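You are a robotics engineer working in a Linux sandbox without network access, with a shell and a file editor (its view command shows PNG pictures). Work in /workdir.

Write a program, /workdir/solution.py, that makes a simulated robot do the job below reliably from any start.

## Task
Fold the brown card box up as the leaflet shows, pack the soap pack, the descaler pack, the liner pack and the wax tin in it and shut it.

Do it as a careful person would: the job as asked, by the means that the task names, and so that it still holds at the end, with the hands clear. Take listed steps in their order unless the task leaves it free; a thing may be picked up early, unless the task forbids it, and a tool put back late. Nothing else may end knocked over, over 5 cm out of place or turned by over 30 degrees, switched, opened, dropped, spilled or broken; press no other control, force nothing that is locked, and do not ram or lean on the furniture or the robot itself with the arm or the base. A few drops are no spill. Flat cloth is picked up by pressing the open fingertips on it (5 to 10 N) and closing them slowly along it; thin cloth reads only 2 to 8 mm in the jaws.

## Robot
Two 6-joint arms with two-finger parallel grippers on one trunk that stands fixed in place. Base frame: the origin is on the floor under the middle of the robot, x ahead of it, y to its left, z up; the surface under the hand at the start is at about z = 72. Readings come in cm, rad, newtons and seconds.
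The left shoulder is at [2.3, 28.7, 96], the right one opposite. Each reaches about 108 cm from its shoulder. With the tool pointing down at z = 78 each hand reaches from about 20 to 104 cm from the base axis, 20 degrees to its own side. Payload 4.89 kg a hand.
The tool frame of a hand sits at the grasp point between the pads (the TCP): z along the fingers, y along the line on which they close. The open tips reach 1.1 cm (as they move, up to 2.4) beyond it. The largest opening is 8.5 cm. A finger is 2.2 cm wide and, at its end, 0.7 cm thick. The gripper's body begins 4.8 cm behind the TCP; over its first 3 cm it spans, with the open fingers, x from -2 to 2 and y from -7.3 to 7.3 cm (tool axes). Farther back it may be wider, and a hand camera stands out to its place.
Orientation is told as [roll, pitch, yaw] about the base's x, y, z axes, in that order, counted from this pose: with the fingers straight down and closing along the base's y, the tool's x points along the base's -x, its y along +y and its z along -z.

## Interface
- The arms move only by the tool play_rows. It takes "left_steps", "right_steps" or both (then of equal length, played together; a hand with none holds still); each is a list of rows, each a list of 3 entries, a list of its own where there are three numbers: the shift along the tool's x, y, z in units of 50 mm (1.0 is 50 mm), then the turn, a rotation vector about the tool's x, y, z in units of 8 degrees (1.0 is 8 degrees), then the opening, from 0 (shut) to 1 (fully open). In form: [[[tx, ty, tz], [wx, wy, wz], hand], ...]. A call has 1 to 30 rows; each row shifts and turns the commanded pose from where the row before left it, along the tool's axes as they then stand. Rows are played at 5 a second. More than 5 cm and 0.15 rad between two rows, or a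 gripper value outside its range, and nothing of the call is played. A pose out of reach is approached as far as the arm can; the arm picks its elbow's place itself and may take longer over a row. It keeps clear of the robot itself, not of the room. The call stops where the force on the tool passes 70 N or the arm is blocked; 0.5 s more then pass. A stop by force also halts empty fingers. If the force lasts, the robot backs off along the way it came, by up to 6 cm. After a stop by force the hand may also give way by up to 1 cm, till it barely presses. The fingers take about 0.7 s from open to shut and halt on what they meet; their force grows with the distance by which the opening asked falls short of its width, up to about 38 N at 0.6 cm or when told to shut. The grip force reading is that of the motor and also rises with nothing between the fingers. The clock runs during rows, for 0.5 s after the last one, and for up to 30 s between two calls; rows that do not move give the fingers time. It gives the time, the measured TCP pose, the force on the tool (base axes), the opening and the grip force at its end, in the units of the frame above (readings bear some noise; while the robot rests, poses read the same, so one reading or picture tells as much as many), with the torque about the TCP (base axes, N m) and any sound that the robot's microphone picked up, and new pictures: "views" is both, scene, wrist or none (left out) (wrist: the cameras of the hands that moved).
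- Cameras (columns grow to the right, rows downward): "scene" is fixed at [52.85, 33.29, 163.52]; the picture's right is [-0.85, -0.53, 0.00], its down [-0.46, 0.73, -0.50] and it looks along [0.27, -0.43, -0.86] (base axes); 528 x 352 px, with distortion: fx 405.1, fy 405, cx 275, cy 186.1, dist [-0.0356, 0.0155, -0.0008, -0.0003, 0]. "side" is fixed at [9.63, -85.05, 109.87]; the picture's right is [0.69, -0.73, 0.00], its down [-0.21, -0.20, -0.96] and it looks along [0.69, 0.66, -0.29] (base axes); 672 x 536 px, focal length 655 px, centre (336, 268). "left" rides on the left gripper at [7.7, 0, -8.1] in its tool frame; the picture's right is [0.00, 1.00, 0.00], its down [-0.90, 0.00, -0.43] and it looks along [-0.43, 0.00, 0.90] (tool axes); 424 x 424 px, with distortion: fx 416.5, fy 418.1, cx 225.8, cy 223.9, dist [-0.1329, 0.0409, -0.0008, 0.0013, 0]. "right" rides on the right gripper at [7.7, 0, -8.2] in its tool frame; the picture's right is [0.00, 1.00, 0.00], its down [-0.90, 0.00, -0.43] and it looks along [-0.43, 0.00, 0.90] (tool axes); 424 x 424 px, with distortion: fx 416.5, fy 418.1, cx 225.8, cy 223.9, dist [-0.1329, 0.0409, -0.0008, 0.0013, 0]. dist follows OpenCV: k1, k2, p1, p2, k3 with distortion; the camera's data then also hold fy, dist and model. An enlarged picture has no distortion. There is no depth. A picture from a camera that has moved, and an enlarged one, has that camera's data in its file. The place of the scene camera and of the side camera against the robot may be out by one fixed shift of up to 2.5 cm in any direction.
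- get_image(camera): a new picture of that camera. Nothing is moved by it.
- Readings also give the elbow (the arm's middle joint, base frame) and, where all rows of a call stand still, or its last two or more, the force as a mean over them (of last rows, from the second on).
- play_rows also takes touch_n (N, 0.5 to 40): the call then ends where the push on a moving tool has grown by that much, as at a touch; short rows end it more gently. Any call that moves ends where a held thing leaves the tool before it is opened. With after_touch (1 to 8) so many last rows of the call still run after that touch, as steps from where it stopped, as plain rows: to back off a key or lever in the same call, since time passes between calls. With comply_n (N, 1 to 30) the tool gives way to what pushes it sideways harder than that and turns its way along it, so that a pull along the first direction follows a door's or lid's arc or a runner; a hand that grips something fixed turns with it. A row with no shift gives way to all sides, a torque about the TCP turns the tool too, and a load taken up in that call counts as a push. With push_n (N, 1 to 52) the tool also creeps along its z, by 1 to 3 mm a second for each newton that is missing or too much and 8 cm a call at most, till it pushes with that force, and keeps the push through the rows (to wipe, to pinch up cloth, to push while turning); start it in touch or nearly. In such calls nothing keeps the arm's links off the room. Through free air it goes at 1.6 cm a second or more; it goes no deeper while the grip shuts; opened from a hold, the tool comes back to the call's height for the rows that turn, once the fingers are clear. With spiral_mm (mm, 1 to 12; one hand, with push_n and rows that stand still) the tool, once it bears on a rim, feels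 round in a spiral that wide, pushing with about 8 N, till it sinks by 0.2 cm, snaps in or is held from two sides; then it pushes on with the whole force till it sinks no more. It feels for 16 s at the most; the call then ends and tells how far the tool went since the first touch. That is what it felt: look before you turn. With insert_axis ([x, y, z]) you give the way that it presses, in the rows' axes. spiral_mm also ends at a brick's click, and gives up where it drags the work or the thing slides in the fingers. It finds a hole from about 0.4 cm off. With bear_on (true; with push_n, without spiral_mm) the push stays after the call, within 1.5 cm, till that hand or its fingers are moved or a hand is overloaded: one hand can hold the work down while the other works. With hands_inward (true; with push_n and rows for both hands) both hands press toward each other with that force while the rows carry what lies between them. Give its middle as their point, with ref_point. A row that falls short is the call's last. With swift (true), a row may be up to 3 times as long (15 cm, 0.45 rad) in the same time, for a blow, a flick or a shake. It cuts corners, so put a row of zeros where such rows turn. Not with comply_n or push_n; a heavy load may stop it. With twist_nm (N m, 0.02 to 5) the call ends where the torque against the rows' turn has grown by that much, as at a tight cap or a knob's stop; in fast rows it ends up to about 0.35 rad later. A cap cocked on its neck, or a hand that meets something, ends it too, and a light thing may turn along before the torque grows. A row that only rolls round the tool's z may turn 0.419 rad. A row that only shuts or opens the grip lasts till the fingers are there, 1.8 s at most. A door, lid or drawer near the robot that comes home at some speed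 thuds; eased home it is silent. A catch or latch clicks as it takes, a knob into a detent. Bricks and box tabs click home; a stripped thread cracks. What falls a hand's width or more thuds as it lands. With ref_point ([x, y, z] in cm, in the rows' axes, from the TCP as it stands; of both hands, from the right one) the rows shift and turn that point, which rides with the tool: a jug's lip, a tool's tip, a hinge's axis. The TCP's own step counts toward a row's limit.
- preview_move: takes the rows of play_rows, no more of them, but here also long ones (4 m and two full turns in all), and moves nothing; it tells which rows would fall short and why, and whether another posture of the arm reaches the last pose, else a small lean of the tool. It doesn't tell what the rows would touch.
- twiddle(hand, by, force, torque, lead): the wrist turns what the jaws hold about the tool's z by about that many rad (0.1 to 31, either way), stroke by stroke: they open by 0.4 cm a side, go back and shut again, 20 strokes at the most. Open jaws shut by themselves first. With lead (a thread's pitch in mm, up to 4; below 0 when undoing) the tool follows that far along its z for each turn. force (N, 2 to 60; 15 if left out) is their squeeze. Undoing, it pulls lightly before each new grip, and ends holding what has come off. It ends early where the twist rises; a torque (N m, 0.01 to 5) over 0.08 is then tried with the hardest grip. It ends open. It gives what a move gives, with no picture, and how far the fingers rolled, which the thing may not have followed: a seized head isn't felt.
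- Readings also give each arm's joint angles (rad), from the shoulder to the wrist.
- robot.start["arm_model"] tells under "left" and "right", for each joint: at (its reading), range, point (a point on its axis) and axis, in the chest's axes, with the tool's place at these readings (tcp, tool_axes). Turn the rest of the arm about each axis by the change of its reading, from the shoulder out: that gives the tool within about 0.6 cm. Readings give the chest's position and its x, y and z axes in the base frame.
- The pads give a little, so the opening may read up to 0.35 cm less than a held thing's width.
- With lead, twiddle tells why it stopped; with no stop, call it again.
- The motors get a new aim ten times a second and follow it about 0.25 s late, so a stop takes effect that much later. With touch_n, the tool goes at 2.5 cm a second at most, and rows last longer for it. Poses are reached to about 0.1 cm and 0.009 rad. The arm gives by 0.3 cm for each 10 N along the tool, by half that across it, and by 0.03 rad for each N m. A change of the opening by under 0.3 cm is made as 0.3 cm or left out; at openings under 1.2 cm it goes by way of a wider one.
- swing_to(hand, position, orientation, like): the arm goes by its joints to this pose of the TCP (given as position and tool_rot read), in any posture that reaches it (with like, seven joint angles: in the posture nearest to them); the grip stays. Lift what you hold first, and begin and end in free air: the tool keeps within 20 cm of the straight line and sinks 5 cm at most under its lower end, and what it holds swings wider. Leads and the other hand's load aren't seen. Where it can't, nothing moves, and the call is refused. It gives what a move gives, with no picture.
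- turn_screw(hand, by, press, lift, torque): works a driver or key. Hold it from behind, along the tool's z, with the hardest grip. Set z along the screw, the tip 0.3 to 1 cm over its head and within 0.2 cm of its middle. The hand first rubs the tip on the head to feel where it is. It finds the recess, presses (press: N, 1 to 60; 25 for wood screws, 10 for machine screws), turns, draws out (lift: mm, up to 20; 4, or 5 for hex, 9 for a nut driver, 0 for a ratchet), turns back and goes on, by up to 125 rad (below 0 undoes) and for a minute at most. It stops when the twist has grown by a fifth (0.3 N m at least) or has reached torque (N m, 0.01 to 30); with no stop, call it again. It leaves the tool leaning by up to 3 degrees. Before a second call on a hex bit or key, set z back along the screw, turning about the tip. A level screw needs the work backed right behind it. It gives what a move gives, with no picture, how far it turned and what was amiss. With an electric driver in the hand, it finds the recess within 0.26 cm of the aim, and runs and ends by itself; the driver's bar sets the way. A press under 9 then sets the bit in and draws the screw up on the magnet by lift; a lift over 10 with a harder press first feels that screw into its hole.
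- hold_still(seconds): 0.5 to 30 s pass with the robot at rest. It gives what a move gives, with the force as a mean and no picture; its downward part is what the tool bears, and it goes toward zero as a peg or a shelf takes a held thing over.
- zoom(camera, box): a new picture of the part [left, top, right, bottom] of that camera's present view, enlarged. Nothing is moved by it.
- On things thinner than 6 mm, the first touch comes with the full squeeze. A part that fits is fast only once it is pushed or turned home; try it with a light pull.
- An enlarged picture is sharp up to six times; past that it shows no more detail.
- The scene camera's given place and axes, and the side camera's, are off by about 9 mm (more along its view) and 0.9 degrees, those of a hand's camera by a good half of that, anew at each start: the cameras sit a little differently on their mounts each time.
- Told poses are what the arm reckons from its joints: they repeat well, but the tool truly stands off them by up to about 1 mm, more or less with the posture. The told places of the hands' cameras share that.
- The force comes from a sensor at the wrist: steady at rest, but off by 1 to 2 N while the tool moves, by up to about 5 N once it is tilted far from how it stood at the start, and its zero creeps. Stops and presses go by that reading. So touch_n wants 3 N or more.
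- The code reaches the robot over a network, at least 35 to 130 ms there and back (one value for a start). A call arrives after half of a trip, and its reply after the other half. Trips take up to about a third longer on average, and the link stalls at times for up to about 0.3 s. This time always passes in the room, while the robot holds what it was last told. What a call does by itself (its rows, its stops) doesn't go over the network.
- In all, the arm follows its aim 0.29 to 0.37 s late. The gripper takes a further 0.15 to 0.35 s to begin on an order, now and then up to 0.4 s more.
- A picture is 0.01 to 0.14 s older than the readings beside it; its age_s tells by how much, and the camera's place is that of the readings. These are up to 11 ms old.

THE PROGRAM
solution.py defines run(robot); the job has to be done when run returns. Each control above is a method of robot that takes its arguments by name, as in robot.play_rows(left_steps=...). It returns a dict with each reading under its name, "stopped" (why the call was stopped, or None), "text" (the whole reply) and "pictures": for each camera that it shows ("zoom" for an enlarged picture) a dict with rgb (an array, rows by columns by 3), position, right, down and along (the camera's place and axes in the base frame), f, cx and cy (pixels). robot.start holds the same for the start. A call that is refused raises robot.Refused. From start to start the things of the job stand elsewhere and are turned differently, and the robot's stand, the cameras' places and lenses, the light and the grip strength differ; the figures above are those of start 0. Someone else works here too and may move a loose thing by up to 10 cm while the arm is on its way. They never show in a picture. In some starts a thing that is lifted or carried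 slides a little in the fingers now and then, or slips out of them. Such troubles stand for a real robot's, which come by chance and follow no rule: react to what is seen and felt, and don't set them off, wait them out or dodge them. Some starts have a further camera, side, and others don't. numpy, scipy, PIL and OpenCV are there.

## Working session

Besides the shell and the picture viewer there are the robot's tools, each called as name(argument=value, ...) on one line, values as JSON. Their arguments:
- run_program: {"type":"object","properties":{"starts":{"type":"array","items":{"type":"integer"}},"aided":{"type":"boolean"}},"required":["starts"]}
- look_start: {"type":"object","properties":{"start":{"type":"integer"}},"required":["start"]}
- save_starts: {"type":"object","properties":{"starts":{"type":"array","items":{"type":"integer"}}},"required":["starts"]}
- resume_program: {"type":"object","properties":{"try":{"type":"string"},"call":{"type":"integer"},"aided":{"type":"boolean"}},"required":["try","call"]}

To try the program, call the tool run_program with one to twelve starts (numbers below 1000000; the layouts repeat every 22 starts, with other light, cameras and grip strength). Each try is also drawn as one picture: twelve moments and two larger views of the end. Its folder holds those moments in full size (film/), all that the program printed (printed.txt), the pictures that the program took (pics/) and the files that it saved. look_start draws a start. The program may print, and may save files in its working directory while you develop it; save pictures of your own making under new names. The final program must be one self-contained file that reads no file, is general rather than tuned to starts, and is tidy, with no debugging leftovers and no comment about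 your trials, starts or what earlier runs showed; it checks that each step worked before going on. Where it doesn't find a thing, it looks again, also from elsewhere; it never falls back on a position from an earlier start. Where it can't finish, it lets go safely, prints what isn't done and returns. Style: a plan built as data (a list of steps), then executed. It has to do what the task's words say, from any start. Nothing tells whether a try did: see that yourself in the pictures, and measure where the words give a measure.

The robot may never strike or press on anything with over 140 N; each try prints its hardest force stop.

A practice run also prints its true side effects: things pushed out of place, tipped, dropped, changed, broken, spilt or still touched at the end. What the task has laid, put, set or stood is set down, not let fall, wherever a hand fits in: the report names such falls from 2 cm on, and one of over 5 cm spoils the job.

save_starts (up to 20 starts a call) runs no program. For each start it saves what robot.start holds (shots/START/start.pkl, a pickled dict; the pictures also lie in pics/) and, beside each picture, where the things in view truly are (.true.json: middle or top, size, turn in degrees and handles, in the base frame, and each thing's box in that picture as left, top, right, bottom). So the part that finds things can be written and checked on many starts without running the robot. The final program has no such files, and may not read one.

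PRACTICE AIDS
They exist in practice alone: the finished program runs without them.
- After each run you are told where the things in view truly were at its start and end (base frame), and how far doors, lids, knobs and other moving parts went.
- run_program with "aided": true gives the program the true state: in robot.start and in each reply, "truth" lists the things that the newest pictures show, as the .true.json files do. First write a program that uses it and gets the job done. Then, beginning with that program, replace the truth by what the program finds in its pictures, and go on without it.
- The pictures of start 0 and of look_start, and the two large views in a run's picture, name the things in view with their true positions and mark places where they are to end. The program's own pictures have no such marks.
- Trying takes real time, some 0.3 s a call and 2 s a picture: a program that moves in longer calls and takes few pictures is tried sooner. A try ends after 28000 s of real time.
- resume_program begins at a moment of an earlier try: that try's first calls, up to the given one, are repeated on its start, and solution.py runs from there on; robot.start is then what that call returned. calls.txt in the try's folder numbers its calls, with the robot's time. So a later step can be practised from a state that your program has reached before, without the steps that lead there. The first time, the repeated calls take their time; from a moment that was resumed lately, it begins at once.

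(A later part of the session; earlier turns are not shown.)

```bash
cd /workdir && cat src/e_layout.py src/f_work.py
```

```text
# ---------------------------------------------------------------- where to work

WORK_YAW = 180.0   # the front wall toward the left hand and the lid toward the right one
MIDDLE = (0, 7, 0)
WING = 20.2        # where along the lid its wings are folded
SLACKS = 2.2, 1.2  # how much wider than a thing the fingers come down round it: with room, and in a tight spot
LOW = 1.6          # the height at which things are carried over bare table
BLANK = np.array([(u, v, 0) for u in np.linspace(-13.5, 13.5, 10) for v in np.linspace(-19, 33, 18)
                  if abs(u) < 8.5 or -14.5 < v < 29])
FINGER_ROOM = np.concatenate([BLANK * (1.06, 1.02, 1), [(u, v, 0) for u in (-16.5, 16.5) for v in (-5, -2, 1, 19, 22)],
                              [(u, v, 0) for u in (-3, 0, 3) for v in (-24, -21.5, 36, 39)]])
WATCH = {"left": ((0, -12, 37), tool_axes(FRONT)), "right": ((0, 27, 37), tool_axes(BACK))}
EXTREMES = {   # the fingertips' places and the axes that ask the most of each arm's reach, or of room for its wrist
    "left": [((-12.6, -8, 2), tool_axes(FRONT)), ((-4, WING, 6), tool_axes(LEFT, FRONT, 34)), WATCH["left"],
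             ((8.2, -7.6, 5), tool_axes(FRONT, (1, -0.6), 30)), ((0, -13, 3), tool_axes(RIGHT, FRONT, 35)),
             ((0, -6, 6), tool_axes(RIGHT, FRONT, 54))],
    "right": [((-14.5, -3, 6), tool_axes(BACK)), ((-4, -7.3, 6), tool_axes(BACK, LEFT, 20)),
              ((14.5, WING, 0), tool_axes(BACK)), ((0, 35, 1.4), tool_axes(FRONT, BACK, 48))]}

Lift = namedtuple("Lift", "side pusher camera holder axes")
Slide = namedtuple("Slide", "hand camera path")
Grip = namedtuple("Grip", "hand axes width slack offset laid")   # laid: the axes that tip a thing on edge over


def other(hand):
    return HANDS[1 - HANDS.index(hand)]


def cloud(parts):
    """Points all over those parts that stand up from the table."""
    points = [part[0] - UP * 100 for part in parts[:1]]
    for part in parts:
        if part[:, 2].max() > TABLE + 1:
            for layer in (part[1::2], (part[::2] + part[1::2]) / 2):
                for a, b in itertools.combinations(layer, 2):
                    points += list(np.linspace(a, b, 2 + int(np.linalg.norm(b - a) / 0.8)))
    return np.array(points)


def in_the_way(places, points, room=2.0):
    return [item for item, place in places.items() if item.distance(place, points).min() < room]


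def handle_pose(frame, side, camera, gap=0.0, height=1.5):
    return frame.tip((side * SIDE, 0, height), tool_axes(camera))._replace(gap=gap)


def grip_pose(place, grip, slack, lift=0.0):
    """The pose that holds an item at this place, with the fingers `slack` wider than the item."""
    point = grip.offset + UP * (lift + 0.7 + 0.8 * abs(grip.axes[2, 0]))
    return frame_of(place).tip(point, grip.axes, grip.width)._replace(gap=min(grip.width + slack, OPEN))


def laid_over(grip):
    """The grip as it is when the item is set down."""
    return grip if grip.laid is None else grip._replace(axes=grip.laid, offset=np.zeros(3), laid=None)


class Layout:
    """Chooses places, ways and holds that the arms reach and that keep clear of the room's things."""

    def __init__(self, reach, room):
        self.reach, self.room = reach, room

    def intrusion(self, hand, pose, wanted):
        """How far the arm comes nearer than `wanted` to the room's things; infinite if it does low down."""
        middles, radii = self.reach[hand].balls(pose)
        into = np.maximum(radii + wanted - self.room.clearance(middles - UP * radii[:, None]), 0)
        return np.inf if (into[middles[:, 2] - radii < TABLE + 3] > wanted / 2).any() else into.sum()

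    def spare_reach(self, frame):
        """The least reach to spare in all the work on a box that lies here."""
        return min(self.reach[hand].margin(frame.tip(*extreme) for extreme in EXTREMES[hand]) for hand in HANDS)

    def work_place(self, now, places):
        """A clear place near the robot where both hands reach all of the box."""
        options = []
        for x, y in itertools.product(self.room.edge + np.arange(15.7, 46, 1.5), range(-40, 10, 2)):
            frame = Frame(x, y, WORK_YAW)
            free = self.room.clearance(frame.to_world(BLANK))
            if free.min() > 1.5 and (spare := self.spare_reach(frame)) > 2:
                cost = 3 * np.sum(np.maximum(5 - free, 0) ** 2) + 30 * max(3.5 - spare, 0) + 20 * x
                cost += 8 * sum(self.intrusion(hand, frame.tip(*pose), 3) for hand in HANDS for pose in EXTREMES[hand])
                cost += 12 * len(in_the_way(places, frame.to_world(FINGER_ROOM)))
                options.append((cost + np.linalg.norm(frame.origin - now.origin), frame))
        require(options, "there is no free place where both hands reach the box")
        return min(options, key=lambda option: option[0])[1]

    def lift(self, frame, side):
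        """How both hands can raise this side where the box lies, or None."""
        spot, options = frame.to_world((side * 15, 0, 0)), []
        if spot[0] < self.room.edge + 0.5 or self.room.clearance([spot])[0] < 2:
            return None
        for pusher, camera in itertools.product(HANDS, (FRONT, BACK)):
            holder = other(pusher)
            pushes = [frame.tip((side * u, 0, z), tool_axes(camera)) for u, z in ((15, 0), (15, 10), (7.5, 4))]
            spare = self.reach[pusher].margin(pushes)
            if spare < 1:
                continue
            pushing = [self.reach[pusher].balls(pose) for pose in pushes]
            for bearing, tilt, roll in itertools.product(range(-90, 91, 30), (22, 30, 38), (-90, 90)):
                lean = yawed(bearing) @ (-side, 0, 0)
                axes = tool_axes(yawed(roll) @ lean, lean, tilt)
                holds = [frame.tip((-side * 4, 0, z), axes) for z in (0, 10)]
                apart = min(room_between(self.reach[holder].balls(holds[0]), balls) for balls in pushing)
                least = min(spare, self.reach[holder].margin(holds), 1 + apart)
                leftward = (holds[0].p - 24 * holds[0].R[:, 2] - pushes[2].p)[1] * (1 if holder == "left" else -1)
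                if least > 1.5 and leftward > -3:
                    merit = min(least, 4) + min(leftward, 15) / 5 - tilt / 20 + (pusher == "right")
                    options.append((merit, Lift(side, pusher, camera, holder, axes)))
        return max(options, key=lambda option: option[0], default=(0, None))[1]

    def paths(self, start, goal, places):
        """Ways that shift the box, turn it about its middle and shift it on; the best first."""
        a, b = (frame.to_world(MIDDLE)[:2] for frame in (start, goal))
        change, options = wrap(goal.yaw - start.yaw), []
        turns = [change, change - 360 * np.sign(change)] if abs(change) > 150 else [change]
        around = [(a + b) / 2 + offset for offset in itertools.product(range(-12, 13, 4), repeat=2)]
        for pivot, angle in itertools.product([a, b] + around, turns):
            knots, path = np.array([(*a, 0), (*pivot, 0), (*pivot, angle), (*b, angle)]), []
            for p, q in zip(knots, knots[1:]):
                count = 1 + int(max(np.linalg.norm((q - p)[:2]) / 2, abs(q - p)[2] / 4))
                for x, y, turned in np.linspace(p, q, count + 1)[1:]:
                    path.append(Frame(*(vec(x, y, 0) - yawed(start.yaw + turned) @ MIDDLE)[:2], start.yaw + turned))
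            swept = np.concatenate([frame.to_world(BLANK) for frame in path])
            lying = self.room.clearance(start.to_world(BLANK)).min()
            if pivot[0] > self.room.edge + 10 and self.room.clearance(swept).min() > min(2.0, lying - 0.5):
                length = np.linalg.norm(pivot - a) + np.linalg.norm(pivot - b)
                options.append((25 * len(in_the_way(places, swept)) + length, path))
        return [path for _, path in sorted(options, key=lambda option: option[0])]

    def slide(self, start, goal, places, sides):
        """A side out of `sides`, and how a hand can slide the box by it to the goal; or None."""
        for path in self.paths(start, goal, places):
            for side, hand, camera in itertools.product(sides, HANDS[::-1], (FRONT, BACK)):
                ends = [handle_pose(frame, side, camera, height=10) for frame in (start, goal)]
                if self.reach[hand].margin(ends + [handle_pose(frame, side, camera) for frame in path]) > 1.5:
                    return side, Slide(hand, camera, path)
        return None

    def drag(self, start, places):
        """A nearby place with a free way to it, where a side can be raised."""
        options = []
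        for length, bearing in itertools.product((6, 10, 14, 18), range(90, 271, 15)):
            path = [Frame(*start.origin[:2] + k * vec(cos(bearing), sin(bearing)), start.yaw)
                    for k in range(2, length + 1, 2)]
            swept = np.concatenate([frame.to_world(BLANK) for frame in path])
            if self.room.clearance(swept).min() > 1 and path[-1].to_world(MIDDLE)[0] > self.room.edge + 10:
                cost = 20 * len(in_the_way(places, swept)) + length + abs(bearing - 180) / 30
                options.append((cost, path[-2], path[-1]))
        for _, almost, goal in sorted(options, key=lambda option: option[0]):
            if any(self.lift(almost, side) and self.lift(goal, side) for side in NAMED):
                return goal
        raise Trouble("the box cannot be brought within reach of both hands")

    def awkwardness(self, hand, pose, obstacles):
        """What speaks against this pose of a hand: infinite if it is out of reach or hits something."""
        spare = self.reach[hand].margin([pose, raised(pose, 9)])
        if spare < 1:
            return np.inf
        middles, radii = self.reach[hand].balls(pose)
        free = np.min(cdist(middles, obstacles).min(axis=1) - radii)
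        if free < 0 or (middles[:, 2] - radii)[radii > 2].min() < TABLE + 0.8:
            return np.inf
        return max(4 - spare, 0) + 4 * max(1 - free, 0) + 3 * self.intrusion(hand, pose, 1)

    def grips(self, item, place, obstacles):
        """The ways to take an item; the best first. A tumbled one is taken from above, by faces that stand upright."""
        options, rising = [], yawed(place["rising"])[:, 0]
        middle = UP * max(np.ptp(item.parts(place)[0][:, 2]) / 2 - 1.6, 0)
        bearings = [b for b in range(0, 360, 30 if item.round else 90) if place["tilt"] < 30 or b % 180 == place["rising"]]
        styles = [(tilt, np.zeros(3)) for tilt in (0, 20, 32, 42)]
        if place["tilt"]:
            styles = [(0, aside * rising + higher * UP) for aside in (0, 0.7, -0.7) for higher in (0, 0.7)]
        for hand, bearing, (tilt, offset), slack in itertools.product(HANDS, bearings, styles, SLACKS):
            way, lengthwise = (cos(bearing), sin(bearing)), not item.round and bearing % 180 == 90
            laid = tool_axes(way, rising, 42) if place["tilt"] > 45 else None
            grip = Grip(hand, tool_axes(way, way, tilt), item.size[0 if lengthwise else 1], slack, middle + offset, laid)
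            pose = grip_pose(place, grip, slack)
            roll = abs(self.reach[hand].posture(pose.p, pose.R)[2])
            cost = self.awkwardness(hand, pose, obstacles) + tilt / 6 + 4 * lengthwise + roll / 90 + (hand == "right")
            if cost < np.inf:
                options.append((cost + 3 * (SLACKS[0] - slack) + 2 * abs(offset).sum(), grip))
        return [grip for _, grip in sorted(options, key=lambda option: option[0])]

    def spare_spot(self, place, grip, keep_off, obstacles):
        """A free place to set an item down with this grip, best where an upright hand can take it again."""
        spots, origin = table_grid(2.0).reshape(-1, 3), frame_of(place).origin
        spots = spots[(spots[:, 0] > self.room.edge + 6) & (self.room.clearance(spots) > 6)]
        spots = spots[cdist(spots[:, :2], keep_off[:, :2]).min(axis=1) > 6.2]
        options = []
        for spot in spots:
            upright = max(reach.margin([Pose(spot + UP * 12, DOWN)]) for reach in self.reach.values())
            crowded = max(12 - self.room.clearance(np.linspace(origin, spot, 8)[2:]).min(), 0)
            options.append((min(max(4 - upright, 0) * 4, 25) + np.linalg.norm(spot - origin) / 6 + 2 * crowded, spot))
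        for _, spot in sorted(options, key=lambda option: option[0]):
            for offset in (0, 45, -45):
                bearing = heading(self.reach[grip.hand].shoulder - spot) + offset
                goal = place_at(spot, bearing - heading(grip.axes[:, 0]))
                if all(self.awkwardness(g.hand, grip_pose(goal, g, g.slack), obstacles) < 4 for g in (grip, laid_over(grip))):
                    return goal
        return None

    def headroom(self, item, place, grip, obstacles, wanted):
        """How high an item has to be carried at this place, for it and the hand to clear everything."""
        pose = grip_pose(place, grip, 0)
        middles, radii = self.reach[grip.hand].balls(pose)
        over = cdist(middles[:, :2], obstacles[:, :2]) < radii[:, None] + 0.6
        lifts = (obstacles[:, 2] - (middles[:, 2] - radii)[:, None])[over]
        tops = obstacles[item.distance(place, obstacles) < 1.0, 2] - TABLE
        height = np.max(np.concatenate([lifts, tops]) + 0.7, initial=LOW)
        bottoms = middles + UP * (height - radii[:, None])
        grazing = (self.room.clearance(bottoms) < radii) & (bottoms[:, 2] < TABLE + 22)
        return 12.0 if grazing.any() or self.room.clearance([frame_of(place).origin])[0] < wanted else height

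    def route(self, item, grip, start, goal, obstacles):
        """The places through which to carry an item: as low as what lies between allows, and but briefly high."""
        reach, (a, b) = self.reach[grip.hand], (frame_of(place).origin[:2] for place in (start, goal))
        first, last = (np.degrees(reach.split(*grip_pose(place, grip, 0)[:2])[3]) for place in (start, goal))
        wanted = min(5.5, *self.room.clearance([frame_of(place).origin for place in (start, goal)])) - 0.5
        best, least = None, np.inf
        for offset in sorted(itertools.product(range(-18, 19, 6), repeat=2), key=np.linalg.norm):
            via = (a + b) / 2 + offset
            legs = [np.linspace(p, q, 2 + int(np.linalg.norm(q - p) / 1.5)) for p, q in ((a, via), (via, b))]
            spots = np.concatenate([legs[0], legs[1][1:]])
            yaws = start["yaw"] + np.linspace(0, last - first, len(spots))
            places = [place_at(spot, yaw) for spot, yaw in zip(spots, yaws)]
            if len(spots) > least or via[0] < min(self.room.edge + 6, a[0], b[0]):
                continue
            if best and reach.margin(grip_pose(place, grip, 0) for place in places) < 1:
                continue
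            heights = ndimage.maximum_filter1d([self.headroom(item, p, grip, obstacles, wanted) for p in places], 3)
            cost = np.sum(1 + 1.5 * (heights > LOW + 0.5) + 6 * (heights > 4.5) + 6 * (heights > 7))
            if cost < least:
                knots = {0, len(legs[0]) - 1, len(spots) - 1}
                knots |= {k + side for k in np.flatnonzero(abs(np.diff(heights)) > 0.05) for side in (0, 1)}
                best, least = [{**places[k], "z": heights[k]} for k in sorted(knots)], cost
        return best


# ---------------------------------------------------------------- looking, holding and carrying

SCAN = ((50, 22, 32, -12), (60, 0, 32, -12), (60, 0, -5, -56), (50, 22, -5, -56))   # x, tilt and each hand's y
PARK = {"left": Pose(vec(42, 40, TABLE + 40), DOWN), "right": Pose(vec(42, -52, TABLE + 40), DOWN)}
PLACE = dict(x=1.5, y=1.5, yaw=4)
MAIN_CREASES = [name for name in PANELS if not name.endswith(("base", "top", "tab", "ear"))]
STIFFNESS = 21.0   # the push for each cm by which a hand is told to go into a thing
SQUEEZE = 0.3
CLOSE_UP, FAR_OFF = (24, 14, 8, 6), (8, 5, 4)   # how many pixels from its expected place an item's outline is sought


def near(a, b, length, angle=180):
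    return np.linalg.norm((a.origin - b.origin)[:2]) < length and abs(wrap(a.yaw - b.yaw)) <= angle


class Work:
    """What is known of the things, and the ways to look at them, hold them and carry them."""

    def __init__(self, robot):
        self.arms, self.eyes = Arms(robot), Eyes()
        self.box = dict.fromkeys(PANELS, 0.0)
        self.places, self.packed, self.dropped = {}, [], set()
        self.layout = self.home = self.load = None
        self.asides = itertools.cycle((0, 6, 3))

    @property
    def frame(self):
        return frame_of(self.box)

    @property
    def at_home(self):
        return self.home is not None and near(self.frame, self.home, 3, 10) and self.layout.spare_reach(self.frame) > 0.3

    @property
    def loose(self):
        return {item: place for item, place in self.places.items() if item not in self.packed and not self.inside(item)}

    def inside(self, item):
        """Whether the item lies within the box's walls and under their rim."""
        u, v, z = self.frame.to_local(item.parts(self.places[item])[0]).T
        return self.box["front wall"] > 80 and max(abs(u).max(), abs(v - 0.3).max()) < 8.4 and z.max() < WALL

    def beside(self, item):
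        return [other.parts(place)[0] for other, place in self.places.items() if other != item]

    def obstacles(self, item):
        return cloud(box_parts(self.box) + self.beside(item))

    def look(self, *hands):
        arms = self.arms
        return [View(hand, arms.call("get_image", camera=hand)["pictures"][hand], arms.pose(hand), arms.balls(other(hand)))
                for hand in hands]

    def scan(self):
        """Pictures of the whole table, each time from slightly other places."""
        views, aside = [], next(self.asides)
        for x, tilt, *ys in SCAN:
            axes = tool_axes((-1, 0), (1, 0), tilt)
            self.arms.travel({hand: Pose(vec(x, y + aside, TABLE + 48), axes, OPEN) for hand, y in zip(HANDS, ys)})
            views += self.look(*HANDS)
        return views

    def circle(self, hand):
        """Pictures of the box from three sides; they tell how the hand's camera sits on its mount."""
        middle, views = self.frame.to_world(MIDDLE), []
        for offset in (-100, 0, 100):
            way = yawed(heading(self.arms.reach[hand].shoulder - middle) + offset)[:, 0]
            pose = self.arms.nearest(hand, Pose(middle + 12 * way + 40 * UP, tool_axes(way), OPEN))
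            self.arms.travel({hand: pose, other(hand): PARK[other(hand)]})
            views += self.look(hand)
        return views

    def lookout(self, hand, clear_of=None):
        """A pose from which the hand sees the box, out of the way of the other hand at `clear_of`."""
        outward = vec(0, 1 if hand == "left" else -1, 0)
        pose = Pose(self.frame.to_world(MIDDLE) + (-14, 0, 45) + 14 * outward, DOWN, OPEN)
        if self.at_home:
            pose = self.frame.tip(*WATCH[hand], OPEN)
        for length in range(0, 30, 4):
            leaning = turn(np.cross(UP, outward), length) @ pose.R   # a degree a centimetre keeps the box in view
            tried = self.arms.nearest(hand, Pose(pose.p + length * outward, leaning, OPEN))
            if not clear_of or min(room_between(self.arms.reach[hand].balls(tried), self.arms.reach[other(hand)].balls(q))
                                   for q in (clear_of, self.arms.above(other(hand), clear_of))) > 4:
                break
        return tried

    def track(self, views, expected, calibrate=()):
        """Follow the box's place in these pictures, and the creases that are `expected` to have come
        to new angles. Tells whether the box was seen."""
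        state = {**self.box, **expected}
        for search in (False, True):
            if search:
                state = self.eyes.search_box(state, views)
            state, _ = self.eyes.fit(box_parts, state, PLACE, views, brownness, (16, 8))
            for name in expected:
                state[name] = self.eyes.search_angle(state, name, range(-60, 121, 12), views)
            bent = {name: 6 for name in PANELS if name in expected or abs(state[name]) > 3}
            state, share = self.eyes.fit(box_parts, state, {**PLACE, **bent}, views, brownness, (10, 6, 4), calibrate)
            if share > 0.5:
                self.box.update({name: state[name] for name in (*PLACE, *expected)})
                return True
        return False

    def watch(self, expected=(), **poses):
        """Take the hands off the box and look at it; if it isn't there, look over the whole table."""
        self.arms.travel({hand: poses.get(hand) or self.lookout(hand) for hand in HANDS})
        views, expected = self.look(*HANDS), dict(expected)
        require(self.track(views, expected) or self.track(views := self.scan(), expected), "the box is not seen")
        return views

    def review(self):
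        """Look anew at the box's creases and at all the loose things."""
        near_views = self.watch({name: self.box[name] for name in MAIN_CREASES})
        unpacked = [item for item in ITEMS if item not in self.packed]
        views = self.scan() if unpacked else []
        for item in unpacked:
            place = self.eyes.find_item(item, views, self.beside(item))
            if self.box["front wall"] > 80 and (not place or near(frame_of(place), self.frame, SIDE + 7)):
                tumbled = self.eyes.find_tumbled(item, near_views + views, self.frame)
                if tumbled and (not place or tumbled["tilt"] > 25 or abs(tumbled["z"] - place["z"]) > 0.9):
                    place = tumbled
            self.places[item] = place or self.places[item]

    def confirm(self, hand):
        """Make sure that the box still lies where it was last seen."""
        state, share = self.eyes.fit(box_parts, self.box, PLACE, self.look(hand), brownness, (12, 6))
        require(share > 0.4 and near(frame_of(state), self.frame, 1.2, 4), "the box is not seen at its place")

    def hold(self, hand, point, axes, force, lookout=None):
        """Press a shut hand down on this point of the box, while the other hand looks on."""
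        touch = self.frame.tip(point + UP * (1.1 * abs(axes[2, 0]) + 0.65 * abs(axes[2, 1])), axes)
        self.arms.travel({hand: raised(touch, 1.2), other(hand): lookout or self.lookout(other(hand), touch)})
        self.confirm(other(hand))
        depth = 0.85 * force / STIFFNESS
        for _ in range(4):
            self.arms.go(hand, raised(touch, -depth), STILL, step=0.4)
            lack = force - self.arms.force(hand)[2]
            if abs(lack) < 4:
                return
            depth += lack / STIFFNESS
        raise Trouble("the hand does not come to bear on the box")

    def locate(self, item, hand):
        """Find an item again: from above where it was, else all over the table."""
        origin, beside = frame_of(self.places[item]).origin, self.beside(item)
        way = unit((self.arms.reach[hand].shoulder - origin) * (1, 1, 0))
        pose = self.arms.nearest(hand, Pose(origin + 11 * way + 32 * UP, tool_axes(way), OPEN))
        self.arms.travel({hand: pose, other(hand): PARK[other(hand)]})
        place = self.eyes.find_item(item, self.look(hand), beside) or self.eyes.find_item(item, self.scan(), beside)
        require(place, f"the {item.name} is not seen")
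        self.places[item] = place

    def holding(self):
        grip = self.load[1]
        return self.arms.gap(grip.hand) > grip.width - SQUEEZE + 0.11

    def take(self, item, choose):
        """Grip an item as `choose` tells for its place, after a look from close above.
        Tells whether there was such a grip."""
        unmoved = False
        for _ in range(4):
            place, grip = self.places[item], choose()
            if not grip:
                return False
            hand = grip.hand
            self.arms.travel({hand: grip_pose(place, grip, grip.slack, 4), other(hand): PARK[other(hand)]})
            seen, share = self.eyes.fit_item(item, place, self.look(hand), self.beside(item), CLOSE_UP)
            if not place["tilt"] and share > 0.5 and near(frame_of(seen), frame_of(place), 1.5, 15):
                place = self.places[item] = seen
                break
            if place["tilt"] or (unmoved and share > 0.1):   # shade blurs the outline, but it was just seen here
                break
            self.locate(item, hand)
            unmoved = near(frame_of(self.places[item]), frame_of(place), 0.7)
        else:
            raise Trouble(f"the {item.name} does not lie where it was seen")
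        touched = self.arms.go(hand, *(grip_pose(place, grip, grip.slack, z) for z in (3, 0)), touch_n=6, step=0.5)
        require(not touched, f"the fingers met something beside the {item.name}")
        self.load = item, grip
        self.arms.go(hand, Pose(gap=grip.width + 0.6, rows=4), Pose(gap=grip.width - SQUEEZE, rows=6))
        require(self.holding(), f"the fingers have missed the {item.name}")
        return True

    def carry(self, grip, places):
        self.arms.go(grip.hand, *(grip_pose(place, grip, -SQUEEZE) for place in places), STILL, carrying=True, step=3.2)
        self.arms.settle(grip.hand)

    def put(self, goal, boxed=False):
        """Carry the held item low to the goal and set it down. Before it goes over the box's wall,
        see that the box is still there and how the item sits in the fingers."""
        item, grip = self.load
        route = self.layout.route(item, grip, self.places[item], goal, self.obstacles(item))
        if boxed:
            outside = [k for k, place in enumerate(route) if place["z"] < 4 and not near(frame_of(place), self.frame, SIDE)]
            pause, watcher = max(outside, default=0), other(grip.hand)
            self.carry(grip, route[:pause + 1])
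            route = route[pause:]
            self.arms.travel({watcher: self.lookout(watcher, self.arms.aim[grip.hand])})
            self.confirm(watcher)
            self.arms.travel({watcher: PARK[watcher]})
            seen, share = self.eyes.fit_item(item, route[0], self.look(grip.hand), self.beside(item), CLOSE_UP)
            require(self.holding(), f"the {item.name} is not in the fingers")
            if share > 0.6:
                grip = grip._replace(offset=-frame_of(route[0]).to_local(frame_of(seen).origin))
        self.carry(grip, route + [{**goal, "z": min(route[-1]["z"], 3.4)}])
        if grip.laid is not None:
            grip = laid_over(grip)
            self.carry(grip, [{**goal, "z": 2.0}])
        self.arms.go(grip.hand, grip_pose(goal, grip, -SQUEEZE, -0.4), touch_n=4, step=0.4, carrying=True)
        borne = self.arms.pose(grip.hand).p[2] - grip_pose(goal, grip, 0).p[2] > 1.2
        self.places[item] = {**goal, "z": goal["z"] + 2 * borne}
        self.dropped.discard(item)
        self.let_go()

    def let_go(self):
        """Open the fingers a little on the item that was set down, and rise from it."""
        (_, grip), self.load = self.load, None
        aim = self.arms.aim[grip.hand]._replace(gap=grip.width + 0.6)
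        self.arms.go(grip.hand, aim._replace(rows=6), raised(aim, 3)._replace(rows=3), raised(aim, 7))

    def withdraw(self):
        """After trouble: set down what is carried, open what pinches, and draw both hands back."""
        arms = self.arms
        if self.load:
            item, grip = self.load
            aim = arms.aim[grip.hand]
            self.dropped.add(item)
            if self.holding():
                arms.go(grip.hand, raised(aim, TABLE + 0.3 + tip_reach(aim.gap) - aim.p[2]), touch_n=4, step=0.4)
            return self.let_go()
        for hand in HANDS:
            aim, now = arms.aim[hand], arms.pose(hand)
            if now.p[2] < TABLE + 18:
                gap = min(now.gap + 4, OPEN) if 0.15 < now.gap < 4.5 else aim.gap
                eased = now._replace(R=aim.R, gap=gap, rows=6)
                arms.go(hand, eased, Pose(eased.p - 7 * aim.R[:, 2]), step=1.5)
```

```bash
cd /workdir && cat src/g_steps.py; cat b.py; cat x_drop.py; cat t_tum4.py
```

```text
# ---------------------------------------------------------------- steps: getting ready

def survey(work):
    views = work.scan()
    work.eyes.learn_table(views[2:6])
    work.box = work.eyes.search_box(work.box, views)
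    work.box, share = work.eyes.fit(box_parts, work.box, PLACE, views, brownness, calibrate=HANDS)
    require(share > 0.4, "the box is not seen")
    work.box, share = work.eyes.fit(box_parts, work.box, PLACE, views + work.circle("right"), brownness, calibrate=HANDS)
    require(share > 0.5, "the box is not seen")
    for item in ITEMS:
        place = work.eyes.find_item(item, views, work.beside(item))
        require(place, f"the {item.name} is not seen")
        work.places[item] = place
    own = box_parts(work.box) + [item.parts(place)[0] for item, place in work.places.items()]
    work.layout = Layout(work.arms.reach, Room(work.eyes, views, own))
    work.home = work.layout.work_place(work.frame, work.places)


def grips_on(work, item):
    return work.layout.grips(item, work.places[item], work.obstacles(item))


def packing_grip(work, item):
    """The best upright grip across the width of an item that lies flat, or None."""
    grips = [] if work.places[item]["tilt"] else grips_on(work, item)
    return next((grip for grip in grips if grip.axes[2, 2] < -0.999 and grip.width == item.size[1]), None)


def set_aside(work, item, keep_off):
    """Move an item to a free place away from the points `keep_off`, if a hand can."""
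    def spot(grip):
        obstacles = work.obstacles(item)
        return work.layout.spare_spot(work.places[item], grip, np.concatenate([keep_off, obstacles]), obstacles)

    if work.take(item, lambda: next((grip for grip in grips_on(work, item)[:4] if spot(grip)), None)):
        grip = work.load[1]
        work.put(spot(grip) or work.places[item])
        work.locate(item, grip.hand)


def clear_way(work, frames, room=2.0):
    """Move the items that lie where the box will pass, or where the fingers will work on it."""
    keep_off = np.concatenate([frame.to_world(BLANK) for frame in frames]
                              + [frame.to_world(FINGER_ROOM) for frame in (frames[0], frames[-1])])
    for item in in_the_way(work.loose, keep_off, room):
        set_aside(work, item, keep_off)


def drag_nearer(work):
    """Draw the flat box by a fingertip to where both hands can raise a side."""
    goal = work.layout.drag(work.frame, work.loose)
    shift = goal.origin - work.frame.origin
    clear_way(work, [Frame(*(work.frame.origin + k * shift)[:2], goal.yaw) for k in np.linspace(0, 1, 6)] + [work.home])
    middle = work.frame.to_world(MIDDLE)
    hand = min(HANDS, key=lambda h: np.linalg.norm(work.arms.reach[h].shoulder - middle))
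    way = work.frame.axes.T @ (work.arms.reach[hand].shoulder - middle)
    work.hold(hand, vec(*MIDDLE) + UP * CARD, tool_axes(way, way, 20), 12)
    work.arms.go(hand, Pose(work.arms.aim[hand].p + shift), STILL, step=0.6)
    work.watch()


def make_handle(work, lift):
    """Raise a side where the box lies, so that a hand can take the box by it."""
    name, way = NAMED[lift.side] + " side", (lift.side, 0)
    finger = edge_finger(work.frame, way, 0, lift.camera)
    lookout = work.arms.above(lift.pusher, finger(14.5, 1))
    work.hold(lift.holder, (-4 * lift.side, 0, CARD), lift.axes, 42, lookout)
    raise_edge(work, lift.pusher, finger, way, SIDE, 5.1, work.box[name])
    work.arms.go(lift.pusher, finger(13, 1), finger(11.3, 2), *arc(finger, SIDE, 4, 90, 110), STILL, step=0.6)
    work.arms.go(lift.pusher, finger(12, 4), finger(13, 10), step=1.5)
    work.watch({name: 57})
    require(work.box[name] > 40, f"the {name} has not come up")


def slide_home(work, side, slide):
    """Pinch a raised side and slide the box by it. A side that leans out shoves the box as it is let go."""
    arms, hand, name = work.arms, slide.hand, NAMED[side] + " side"
    leaning = work.box[name] < 72
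    gap, height, shove = (8, 1.8, 1.3) if leaning else (4, 3.0, 0)
    ready = handle_pose(work.frame, side, slide.camera, gap, 7)
    arms.travel({hand: ready, other(hand): work.lookout(other(hand), ready)})
    work.confirm(other(hand))
    arms.go(other(hand), PARK[other(hand)], step=4.0)
    touched = arms.go(hand, handle_pose(work.frame, side, slide.camera, gap, height), touch_n=6, step=0.5)
    require(not touched, "the fingers met something at the side")
    arms.go(hand, *(Pose(gap=narrower, rows=2) for narrower in range(gap - 2, -1, -2)), Pose(rows=5))
    require(0.1 < arms.gap(hand) < 0.8, "the side is not in the fingers")
    path = slide.path[:-1] + [Frame(*work.home.to_world((side * shove, 0, 0))[:2], work.home.yaw)]
    arms.go(hand, *(handle_pose(frame, side, slide.camera, 0, height) for frame in path), STILL, carrying=True)
    arms.go(hand, Pose(gap=gap - 1, rows=6), raised(arms.aim[hand], 7)._replace(gap=gap - 1))
    work.box.update(x=work.home.origin[0], y=work.home.origin[1], yaw=work.home.yaw)
    work.watch({name: work.box[name]})


def fetch_box(work):
    """Bring the box to the work place, unless it is there."""
    for _ in range(6):
        if work.at_home:
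            return clear_way(work, [work.frame], 0.8)
        handles = [side for side, name in NAMED.items() if work.box[name + " side"] > 40]
        lifts = {side: lift for side in NAMED if not handles and (lift := work.layout.lift(work.frame, side))}
        plan = work.layout.slide(work.frame, work.home, work.loose, handles or lifts)
        if not plan:
            drag_nearer(work)
            continue
        side, slide = plan
        clear_way(work, [work.frame] + slide.path)
        if handles:
            slide_home(work, side, slide)
        else:
            make_handle(work, lifts[side])
    raise Trouble("the box does not come to the work place")


def size_up(work):
    """Bring the left hand's camera into agreement with the right one's."""
    require(work.track(work.watch() + work.circle("left"), {}, calibrate=["left"]), "the box is not seen")


# ---------------------------------------------------------------- steps: folding

def edge_finger(frame, way, across, camera):
    """Poses (distance out, height) of a shut, upright hand with a pad's back toward a panel that points along `way`."""
    way, axes = vec(*way, 0), tool_axes(camera)
    offset = (0, -0.65 * np.sign(axes[:, 1] @ way), 0)
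    return lambda out, z, rows=1: frame.tip(abs(way[[1, 0, 2]]) * across + way * out + UP * z, axes, 0, offset, rows)


def arc(finger, crease, radius, first, last, rise=0.15):
    angles = np.linspace(first, last, 1 + int(np.ceil((last - first) / 10)))
    return [finger(crease + radius * cos(a), rise + radius * sin(a)) for a in angles]


def raise_edge(work, hand, finger, way, crease, length, angle):
    """Press a fingertip against a panel's edge, carry the edge up along its arc, and get behind the panel."""
    arms, holder, edge = work.arms, other(hand), crease + length
    out, held = work.frame.axes @ vec(*way, 0), arms.aim[holder]
    arms.travel({hand: finger(edge + 0.7, 1)})
    if angle > 45:
        return
    depth, brace = 0.8, 0.4
    if angle < 12:
        # The tip must stay on the table to catch the edge, and go slowly not to jam there.
        # A push from the shoulder's side digs it in; one from the far side lifts it.
        far = out @ unit((arms.aim[hand].p - arms.reach[hand].shoulder) * (1, 1, 0))
        arms.go(hand, finger(edge + 0.7, -0.13, 5))
        arms.go(hand, finger(edge - 0.1, -0.13), step=0.12)
        for _ in range(4):
            arms.move({hand: [finger(edge - 0.1 - depth, -0.28 - 0.14 * far), STILL],
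                       holder: [Pose(held.p + brace * out)]}, step=0.12)
            lack = 21 - arms.force(hand) @ out
            require(lack < 10, "the finger does not catch the panel's edge")
            if -7 < lack < 2.5:
                break
            depth, brace = depth + lack / 36, brace + lack / 50
    way_up = [finger(crease + (length - 0.1) * cos(a) - depth * (cos(a) + sin(a) / 4),
                     length * sin(a) - 0.8 * (sin(a) - cos(a) / 4) * min(1, a / 15))
              for a in range(5, 66, 5) if a > angle - 8]
    arms.move({hand: way_up, holder: [Pose()] * (len(way_up) - 5) + [held]}, step=0.6)
    arms.go(hand, finger(crease + 0.6 * length, length + 0.4), finger(edge + 0.8, length - 1), finger(edge + 0.8, 1), step=1.2)


def raise_side(work, side):
    """Card springs back, so the side is bent over far inward."""
    name, finger = NAMED[side] + " side", edge_finger(work.frame, (side, 0), -3, BACK)
    work.hold("left", (-4 * side, -3, CARD), tool_axes(FRONT, FRONT, 32), 42)
    raise_edge(work, "right", finger, (side, 0), SIDE, 5.1, work.box[name])
    work.arms.go("right", finger(13, 1), finger(11.3, 2), *arc(finger, SIDE, 4, 90, 140),
                 finger(4.7, 2), finger(4.6, 1.1), STILL, step=0.6)
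    work.arms.go("right", finger(5.5, 3), finger(10, 5.5), finger(12, 12), step=1.5)
    work.watch({name: 83, NAMED[side] + " back ear": -35, NAMED[side] + " front ear": -35})
    require(work.box[name] > 72, f"the {name} does not stand")


def turn_ears(work, end, first, last):
    """Sweep a finger round each corner at this end, from the angle `first` to `last`."""
    holder, hand, way = ("left", "right", BACK) if end == "back" else ("right", "left", FRONT)
    away = (0, -way[1])
    work.hold(holder, (0, -3 if end == "back" else 11, CARD), tool_axes(away, away, 25), 22)
    for side in NAMED:
        def finger(angle, z=2.2):
            return work.frame.tip((side * (SIDE - 4.2 * sin(angle)), way[1] * (8.02 + 4.2 * cos(angle)), z), tool_axes(way))

        work.arms.travel({hand: finger(first)})
        work.arms.go(hand, *map(finger, np.linspace(first, last, 15)), STILL, step=1.2)
        work.arms.go(hand, *map(finger, np.linspace(last - 15, 45, 5)), finger(45, 12), step=2)
    names = [f"{name} {end} ear" for name in NAMED.values()]
    work.watch(dict.fromkeys(names, 75 if last < 150 else 93))
    require(all(work.box[name] > 50 for name in names), f"the {end} ears have not turned in")


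def crease_inner_wall(work):
    """Fold the inner wall back onto the front wall, so that it stays bent."""
    arms, finger = work.arms, edge_finger(work.frame, FRONT, 0, RIGHT)
    work.hold("right", (0, 5, CARD), tool_axes(BACK, BACK, 25), 42)
    raise_edge(work, "left", finger, FRONT, 13.7, 4.9, work.box["inner wall"])
    arms.go("left", finger(18, 1), finger(16.4, 1.9), finger(13.85, 3.2), *arc(finger, 13.5, 3.25, 90, 160, 0.5), STILL, step=0.6)
    arms.go("left", finger(10.5, 3), finger(12.5, 6.5), finger(16.5, 9), step=1.5)
    work.watch({"inner wall": 79})
    require(work.box["inner wall"] > 60, "the inner wall has not come up")


def roll_front_wall(work):
    """Scoop the front wall up with one finger and curl the inner wall over the ears with the other;
    then the other hand presses the wall's top till the tabs click into their slots."""
    arms, frame = work.arms, work.frame

    def jaws(v, z, tilt, gap=OPEN, rows=1):
        return frame.tip((0, v, z), tool_axes(RIGHT, FRONT, tilt), gap, (0, gap / 2, 0), rows)

    def curled(angle):
        half, low = 45 + angle / 2, 3 - angle / 90
        span = vec(0.15 + 0.65 * sin(half) + 3 * cos(angle) + 0.15 * sin(angle),
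                   5.05 - low + 0.65 * cos(half) - 3 * sin(angle) + 0.15 * cos(angle))
        return jaws(-8.8, low, heading(span), np.linalg.norm(span), 2)

    def clamp(u, z, tilt, gap, rows=1):
        return frame.tip((u, -8.1, z), tool_axes(RIGHT, RIGHT, tilt))._replace(gap=gap, rows=rows)

    def thumb(z, v=-7.3):
        return frame.tip((-4, v, z + 0.22), tool_axes(BACK, LEFT, 20))

    work.hold("right", (0, 5, CARD), tool_axes(BACK, BACK, 25), 42)
    arms.travel({"left": jaws(-16.3, 1.2, 35)})
    scoop = [jaws(-SIDE - WALL * cos(a), 0.3 + 4.4 * sin(a) - a / 50, 35 + a / 4) for a in (10, 20, 35)]
    held = arms.pose("right").p
    arms.go("left", jaws(-15, 0.4, 35), jaws(-13.4, 0.4, 35), *scoop, jaws(-10.3, 2.6, 48), STILL, step=0.4)
    frame = Frame(*(frame.origin + arms.pose("right").p - held)[:2], frame.yaw)   # the scoop may have shoved the box
    arms.go("left", *(jaws(-8.6, 3.2, 54, gap) for gap in np.arange(OPEN, 4.4, -0.5)), STILL, step=0.4)
    for first in (0, 30, 60):
        arms.go("left", *(curled(first + angle) for angle in (7.5, 15, 22.5, 30)), STILL)
    arms.go("left", jaws(-8.7, 2, 0, 0.95, 6)._replace(gap=0), STILL)
    require(0.6 < arms.gap("left") < 1.4, "the inner wall is not folded against the front wall")
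    arms.go("left", clamp(0, 2.2, 0, 1.4, 5), clamp(3, 1.2, 20, 1.4), step=0.6)
    arms.go("right", raised(arms.aim["right"], 10), thumb(9, 2), thumb(8), thumb(6.4), STILL)
    arms.settle("right")
    arms.move({"right": [thumb(4.9), STILL], "left": [Pose(gap=0.9)]}, step=0.3)
    for z in np.arange(4.5, 1.5, -0.35):
        if arms.clicks < TABS and np.linalg.norm(arms.force("right")) < 54:
            arms.go("right", thumb(z), STILL)
    for gap in (1.5, 0) * 4:
        if arms.clicks < TABS:
            arms.go("left", Pose(gap=gap, rows=6))
    arms.go("right", thumb(9), thumb(12, 5))
    arms.go("left", clamp(3, 1.8, 20, 7, 8), clamp(3, 12, 20, 7))
    require(arms.clicks >= TABS, "the tabs have not clicked into their slots")
    work.box.update({"wall top": 84, "inner wall": 95, "left front ear": 90, "right front ear": 90})
    work.watch({"front wall": 90, "left side": 89, "right side": 89})
    require(work.box["front wall"] > 80, "the front wall does not stand")


def fold_wing(work, side):
    """Fold the wing right over onto the lid and keep it there a moment, so that it stays upright."""
    arms, name, finger = work.arms, NAMED[side] + " wing", edge_finger(work.frame, (side, 0), WING, BACK)
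    work.hold("left", (-4 * side, WING, CARD), tool_axes((-side, 0), FRONT, 34), 42)
    raise_edge(work, "right", finger, (side, 0), 8.05, 4.1, work.box[name])
    arms.go("right", finger(11.7, 1), finger(10.5, 1.6), finger(8.4, 2.75), *arc(finger, 8.05, 2.75, 100, 165, 0.4), step=0.6)
    arms.go("right", finger(5.3, -0.4), Pose(rows=20), step=0.3)
    arms.go("right", finger(5.3, 2), finger(7, 5.5), finger(9, 12), step=1.5)
    work.watch({name: 100})
    require(work.box[name] > 85, f"the {name} does not stand")


def fold_flap(work):
    """Bend the flap no farther than upright: it is to spring against the front wall and so keep the lid shut."""
    finger = edge_finger(work.frame, BACK, 0, RIGHT)
    work.hold("left", (0, 17, CARD), tool_axes(FRONT, FRONT, 25), 42)
    raise_edge(work, "right", finger, BACK, 29.1, 4, work.box["flap"])
    work.arms.go("right", finger(32.7, 1), finger(31.5, 1.6), finger(29.45, 2.7), STILL, step=0.6)
    work.arms.go("right", finger(33.1, 2.7), finger(34, 12), step=1.5)
    work.watch({"flap": 47})
    require(work.box["flap"] > 35, "the flap has not come up")


# ---------------------------------------------------------------- steps: packing and shutting

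def pack(work, item):
    """Take an item with an upright hand and set it on its spot in the box."""
    spot = work.frame.to_world((*item.spot, 0))
    astray = item in work.dropped or np.linalg.norm((frame_of(work.places[item]).origin - spot)[:2]) > 1
    if astray and not packing_grip(work, item):
        set_aside(work, item, work.frame.to_world(FINGER_ROOM))
    if not work.inside(item) or (astray and packing_grip(work, item)):
        require(work.take(item, lambda: packing_grip(work, item)), f"no hand reaches the {item.name}")
        grip = work.load[1]
        goals = [place_at(spot, work.frame.yaw + item.grip_yaw + half - heading(grip.axes[:, 1]), CARD) for half in (0, 180)]
        rolls = [abs(work.arms.reach[grip.hand].posture(*grip_pose(goal, grip, 0)[:2])[2]) for goal in goals]
        work.put(goals[np.argmin(rolls)], boxed=True)
        seen, share = work.eyes.fit_item(item, work.places[item], work.watch(), work.beside(item), FAR_OFF)
        require(share > 0.3, f"the {item.name} is not seen on its spot")
        work.places[item] = seen
        require(work.inside(item), f"the {item.name} does not lie in the box")
    work.packed.append(item)


def lid_point(wall, lid, along, outward=0.0):
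    """A point on the lid's middle line, for these angles of the back wall and of the lid."""
    slope = wall + lid
    return vec(0, SIDE + WALL * cos(wall) + along * cos(slope) + outward * sin(slope),
               CARD / 2 + WALL * sin(wall) + along * sin(slope) - outward * cos(slope))


def hold_corner(work):
    work.hold("left", (8.2, -7.6, 5.1), tool_axes(FRONT, (1, -0.6), 30), 20)


def lift_lid(work):
    """Lift the lid by a wing, so that it stays off the table and a finger gets under it."""
    arms, frame, angle = work.arms, work.frame, np.clip(work.box["right wing"], 90, 100)
    up = vec(cos(angle), 0, sin(angle))
    axes = turn((0, 1, 0), 90 - angle) @ tool_axes(FRONT, BACK, 30)

    def pinch(wall, gap, back=0.0, rows=1):
        swing = turn((1, 0, 0), wall)
        point = vec(0, SIDE, CARD / 2) + swing @ (vec(8.05, 16.1, 0) + 1.9 * up - back * axes[:, 2])
        return frame.tip(point, swing @ axes)._replace(gap=gap, rows=rows)

    hold_corner(work)
    arms.travel({"right": pinch(0, 4, 6)})
    arms.go("right", pinch(0, 4), pinch(0, 0, rows=8))
    require(0.1 < arms.gap("right") < 0.8, "the wing is not in the fingers")
    arms.go("right", *(pinch(wall, 0) for wall in range(5, 61, 5)), Pose(rows=8), carrying=True)
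    arms.go("right", *(pinch(wall, 0) for wall in range(55, 29, -5)), pinch(30, 4, rows=5), pinch(30, 4, 8))
    work.watch({"back wall": 20})
    require(work.box["back wall"] > 9, "the lid has not come up")


def shut_lid(work):
    """One hand pushes the lid over; the other bends the flap in and guides it behind the front wall."""
    arms, frame, axes = work.arms, work.frame, tool_axes(FRONT, BACK, 48)

    def pusher(wall, lid, along=7.0, off=0.0, rows=1):
        outward = vec(0, sin(wall + lid), -cos(wall + lid))
        return frame.tip(lid_point(wall, lid, along, CARD / 2 + 1.1 * abs(axes[:, 0] @ outward) + off), axes, rows=rows)

    def guide(v, z, rows=1):
        return frame.tip((0, v, z), tool_axes(FRONT), 0, (-1.1, 0, 0), rows)

    def flap_edge(flap, lid=68):
        slope = 90 + lid + flap
        return (lid_point(90, lid, LID) + (0, 4 * cos(slope) + 0.15 * sin(slope), 4 * sin(slope) - 0.15 * cos(slope) - 1))[1:]

    hold_corner(work)
    arms.travel({"right": frame.tip((0, 35, 1.4), axes)})
    arms.go("right", frame.tip((0, 26, 1.4), axes))
    arms.go("right", *(pusher(wall, 0, min(13, 17.8 - 0.12 * wall)) for wall in range(20, 91, 5)),
            *(pusher(90, lid) for lid in (*range(5, 66, 5), 68)), STILL, step=1.5)
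    require(np.linalg.norm(arms.force("right")) < 8, "the wings do not enter the box")
    lifted = raised(arms.aim["left"], 2.8)
    arms.go("left", lifted, Pose(lifted.p + frame.axes @ (3, -6, 3)), guide(-13, 12), guide(-11.5, 8), STILL)
    arms.settle("left")
    arms.go("left", *(guide(*flap_edge(flap)) for flap in (*range(50, 101, 5), 103)), STILL, step=0.4)
    arms.go("left", guide(-7.1, 5.6), guide(-7.1, 4.4, 3), STILL, step=0.4)
    arms.go("right", *(pusher(90, lid, rows=4) for lid in (72, 76, 80)), STILL)
    arms.go("left", guide(-7.1, 5.8, 2), guide(-9, 6, 3), guide(-13, 9), step=1)
    arms.go("right", *(pusher(90, lid, rows=4) for lid in (85, 90, 95)), STILL)
    arms.go("right", pusher(90, 90, off=3), pusher(90, 90, off=12), step=1.5)
    work.box["flap"] = 86
    work.watch({"back wall": 88, "lid": 93}, right=frame.tip((0, 27, 24), tool_axes(BACK, BACK, 28), OPEN))
    require(work.box["back wall"] + work.box["lid"] > 172, "the lid does not stay shut")


def stand_back(work):
    work.arms.travel(PARK)


# ---------------------------------------------------------------- the plan

Step = namedtuple("Step", "title action arguments", defaults=((),))
PLAN = [
    Step("find the box and the four things", survey),
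    Step("bring the box to where both hands reach it", fetch_box),
    Step("size the box up with both hands' cameras", size_up),
    *(Step(f"raise the {name} side", raise_side, (side,)) for side, name in NAMED.items()),
    Step("turn the back ears in", turn_ears, ("back", -85, 128)),
    Step("turn the front ears in", turn_ears, ("front", -85, 128)),
    Step("crease the inner wall", crease_inner_wall),
    Step("raise the front wall and lock it over the ears", roll_front_wall),
    Step("square the back ears", turn_ears, ("back", 35, 168)),
    *(Step(f"fold the lid's {name} wing up", fold_wing, (side,)) for side, name in NAMED.items()),
    Step("fold the lid's flap up", fold_flap),
    *(Step(f"pack the {item.name}", pack, (item,)) for item in ITEMS),
    Step("lift the lid", lift_lid),
    Step("shut the lid", shut_lid),
    Step("take the hands away", stand_back),
]
TRIES = 6


def carry_out(work, step):
    """Try a step; after trouble, let go, look at everything again and try once more."""
    for attempt in range(TRIES):
        try:
            if attempt and work.home:
                work.review()
                fetch_box(work)
            step.action(work, *step.arguments)
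            return True
        except Trouble as trouble:
            print(f"{step.title}: {trouble}")
            try:
                work.withdraw()
            except Trouble as further:
                print(f"drawing back: {further}")
    return False


def run(robot):
    work = Work(robot)
    for index, step in enumerate(PLAN):
        if not carry_out(work, step):
            print("Not done:", "; ".join(left.title for left in PLAN[index:]))
            return
    print("The box is folded, packed and shut.")
#!/usr/bin/env python3
"""b.py final | b.py [key=value ...]  (state=runs/NNN_startS/state_K.pkl until=N tries=N film=title,.. extra=file.py hook=name)"""
import sys, glob, base64
src = ''.join(open(f).read() for f in sorted(glob.glob('/workdir/src/*.py')))
if sys.argv[1:] != ['final']:
    D = dict(a.split('=', 1) for a in sys.argv[1:])
    for k in ('until', 'tries'):
        if k in D: D[k] = int(D[k])
    if 'state' in D: D['state'] = base64.b64encode(open(D['state'], 'rb').read()).decode()
    if 'film' in D: D['film'] = D['film'].split(',')
    src += f'\nDEV = {D!r}\n' + open('/workdir/dev.py').read()
    if 'extra' in D: src += open(D['extra']).read()
open('/workdir/solution.py', 'w').write(src)
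compile(src, 'solution.py', 'exec')

_carry0 = Work.carry
DROPPED = set()
def carry(self, grip, places):
    item = self.load[0]
    if item in DROPPED or not DEV['cur'].startswith('pack') or not near(frame_of(places[-1]), self.frame, 6) or len(places) < 2:
        return _carry0(self, grip, places)
    DROPPED.add(item)
    seed = int(abs(self.box['x']) * 1000) + ITEMS.index(item)
    D = [-1.0, 0.6, 1.5, 2.5, 3.5][seed % 5]
    way = []
    for a, b in zip(places, places[1:]):
        way.append(a)
        for k in np.linspace(0, 1, 60):
            p = {n: a[n] + (b[n] - a[n]) * k for n in ('x', 'y', 'z', 'yaw')}
            if abs(self.frame.to_local(frame_of(p).origin)[:2]).max() < SIDE - D: break
        else: continue
        break
    _carry0(self, grip, way + [p])
    self.arms.go(grip.hand, Pose(gap=grip.width + .8, rows=6), Pose(gap=grip.width - SQUEEZE, rows=6))
    both(f'  [{N[0]}] DROP {item.name[:4]} D={D} from', self.frame.to_local(frame_of(p).origin).round(1), 'gap', self.arms.gap(grip.hand))
    raise Trouble('test drop')
Work.carry = carry
_review = Work.review
def review(self):
    _review(self)
    for i in ITEMS:
        if i in DROPPED and i not in self.packed: both(f'  [{N[0]}] after review', item_err(self, i), 'tilt', T[i.name].get('tilt'), 'est', round(self.places[i]['tilt']), 'z', round(self.places[i]['z'], 1))
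Work.review = review

_print = print
def report(w, tag=''): pass
def print(*a, **k):
    if k or not (str(a[0]).startswith('[') or str(a[0]).startswith('  home')): _print(*a, **k)
from t_tum import *
import time,offline
offline.report=lambda *a:None
for c in CASES:
    w,it,views,p,tilt=case(*c);t=time.time()
    w.watch=lambda *a:views[:2];w.scan=lambda:views[2:]
    w.review();pl=w.places[it];G=grips_on(w,it)
    o=f'{c} {it.name[:4]} true {min(tilt,180-tilt):.0f} at {w.frame.to_local(p).round(1)} est t{pl["tilt"]:.0f} z{pl["z"]:.1f} e={np.hypot(pl["x"]-p[0],pl["y"]-p[1]):.1f} in={w.inside(it)} n={len(G)} pk={bool(packing_grip(w,it))}'
    ob=w.obstacles(it);keep=np.concatenate([w.frame.to_world(FINGER_ROOM),ob])
    for g in G[:4]:
        sp=w.layout.spare_spot(pl,g,keep,ob)
        if sp:
            r=w.layout.route(it,g,pl,sp,ob);m=w.arms.reach[g.hand].margin([grip_pose(q,g,0) for q in r])
            o+=f' {g.hand[0]} w{g.width} s{g.slack} off{g.offset.round(1)} spot {frame_of(sp).origin[:2]} m={m:.1f} z={[round(q["z"],1) for q in r][:2]}';break
    print(o,[k.name[:3] for k in ITEMS if k!=it and w.places[k]['tilt']],f'{time.time()-t:.0f}s',flush=True)
```

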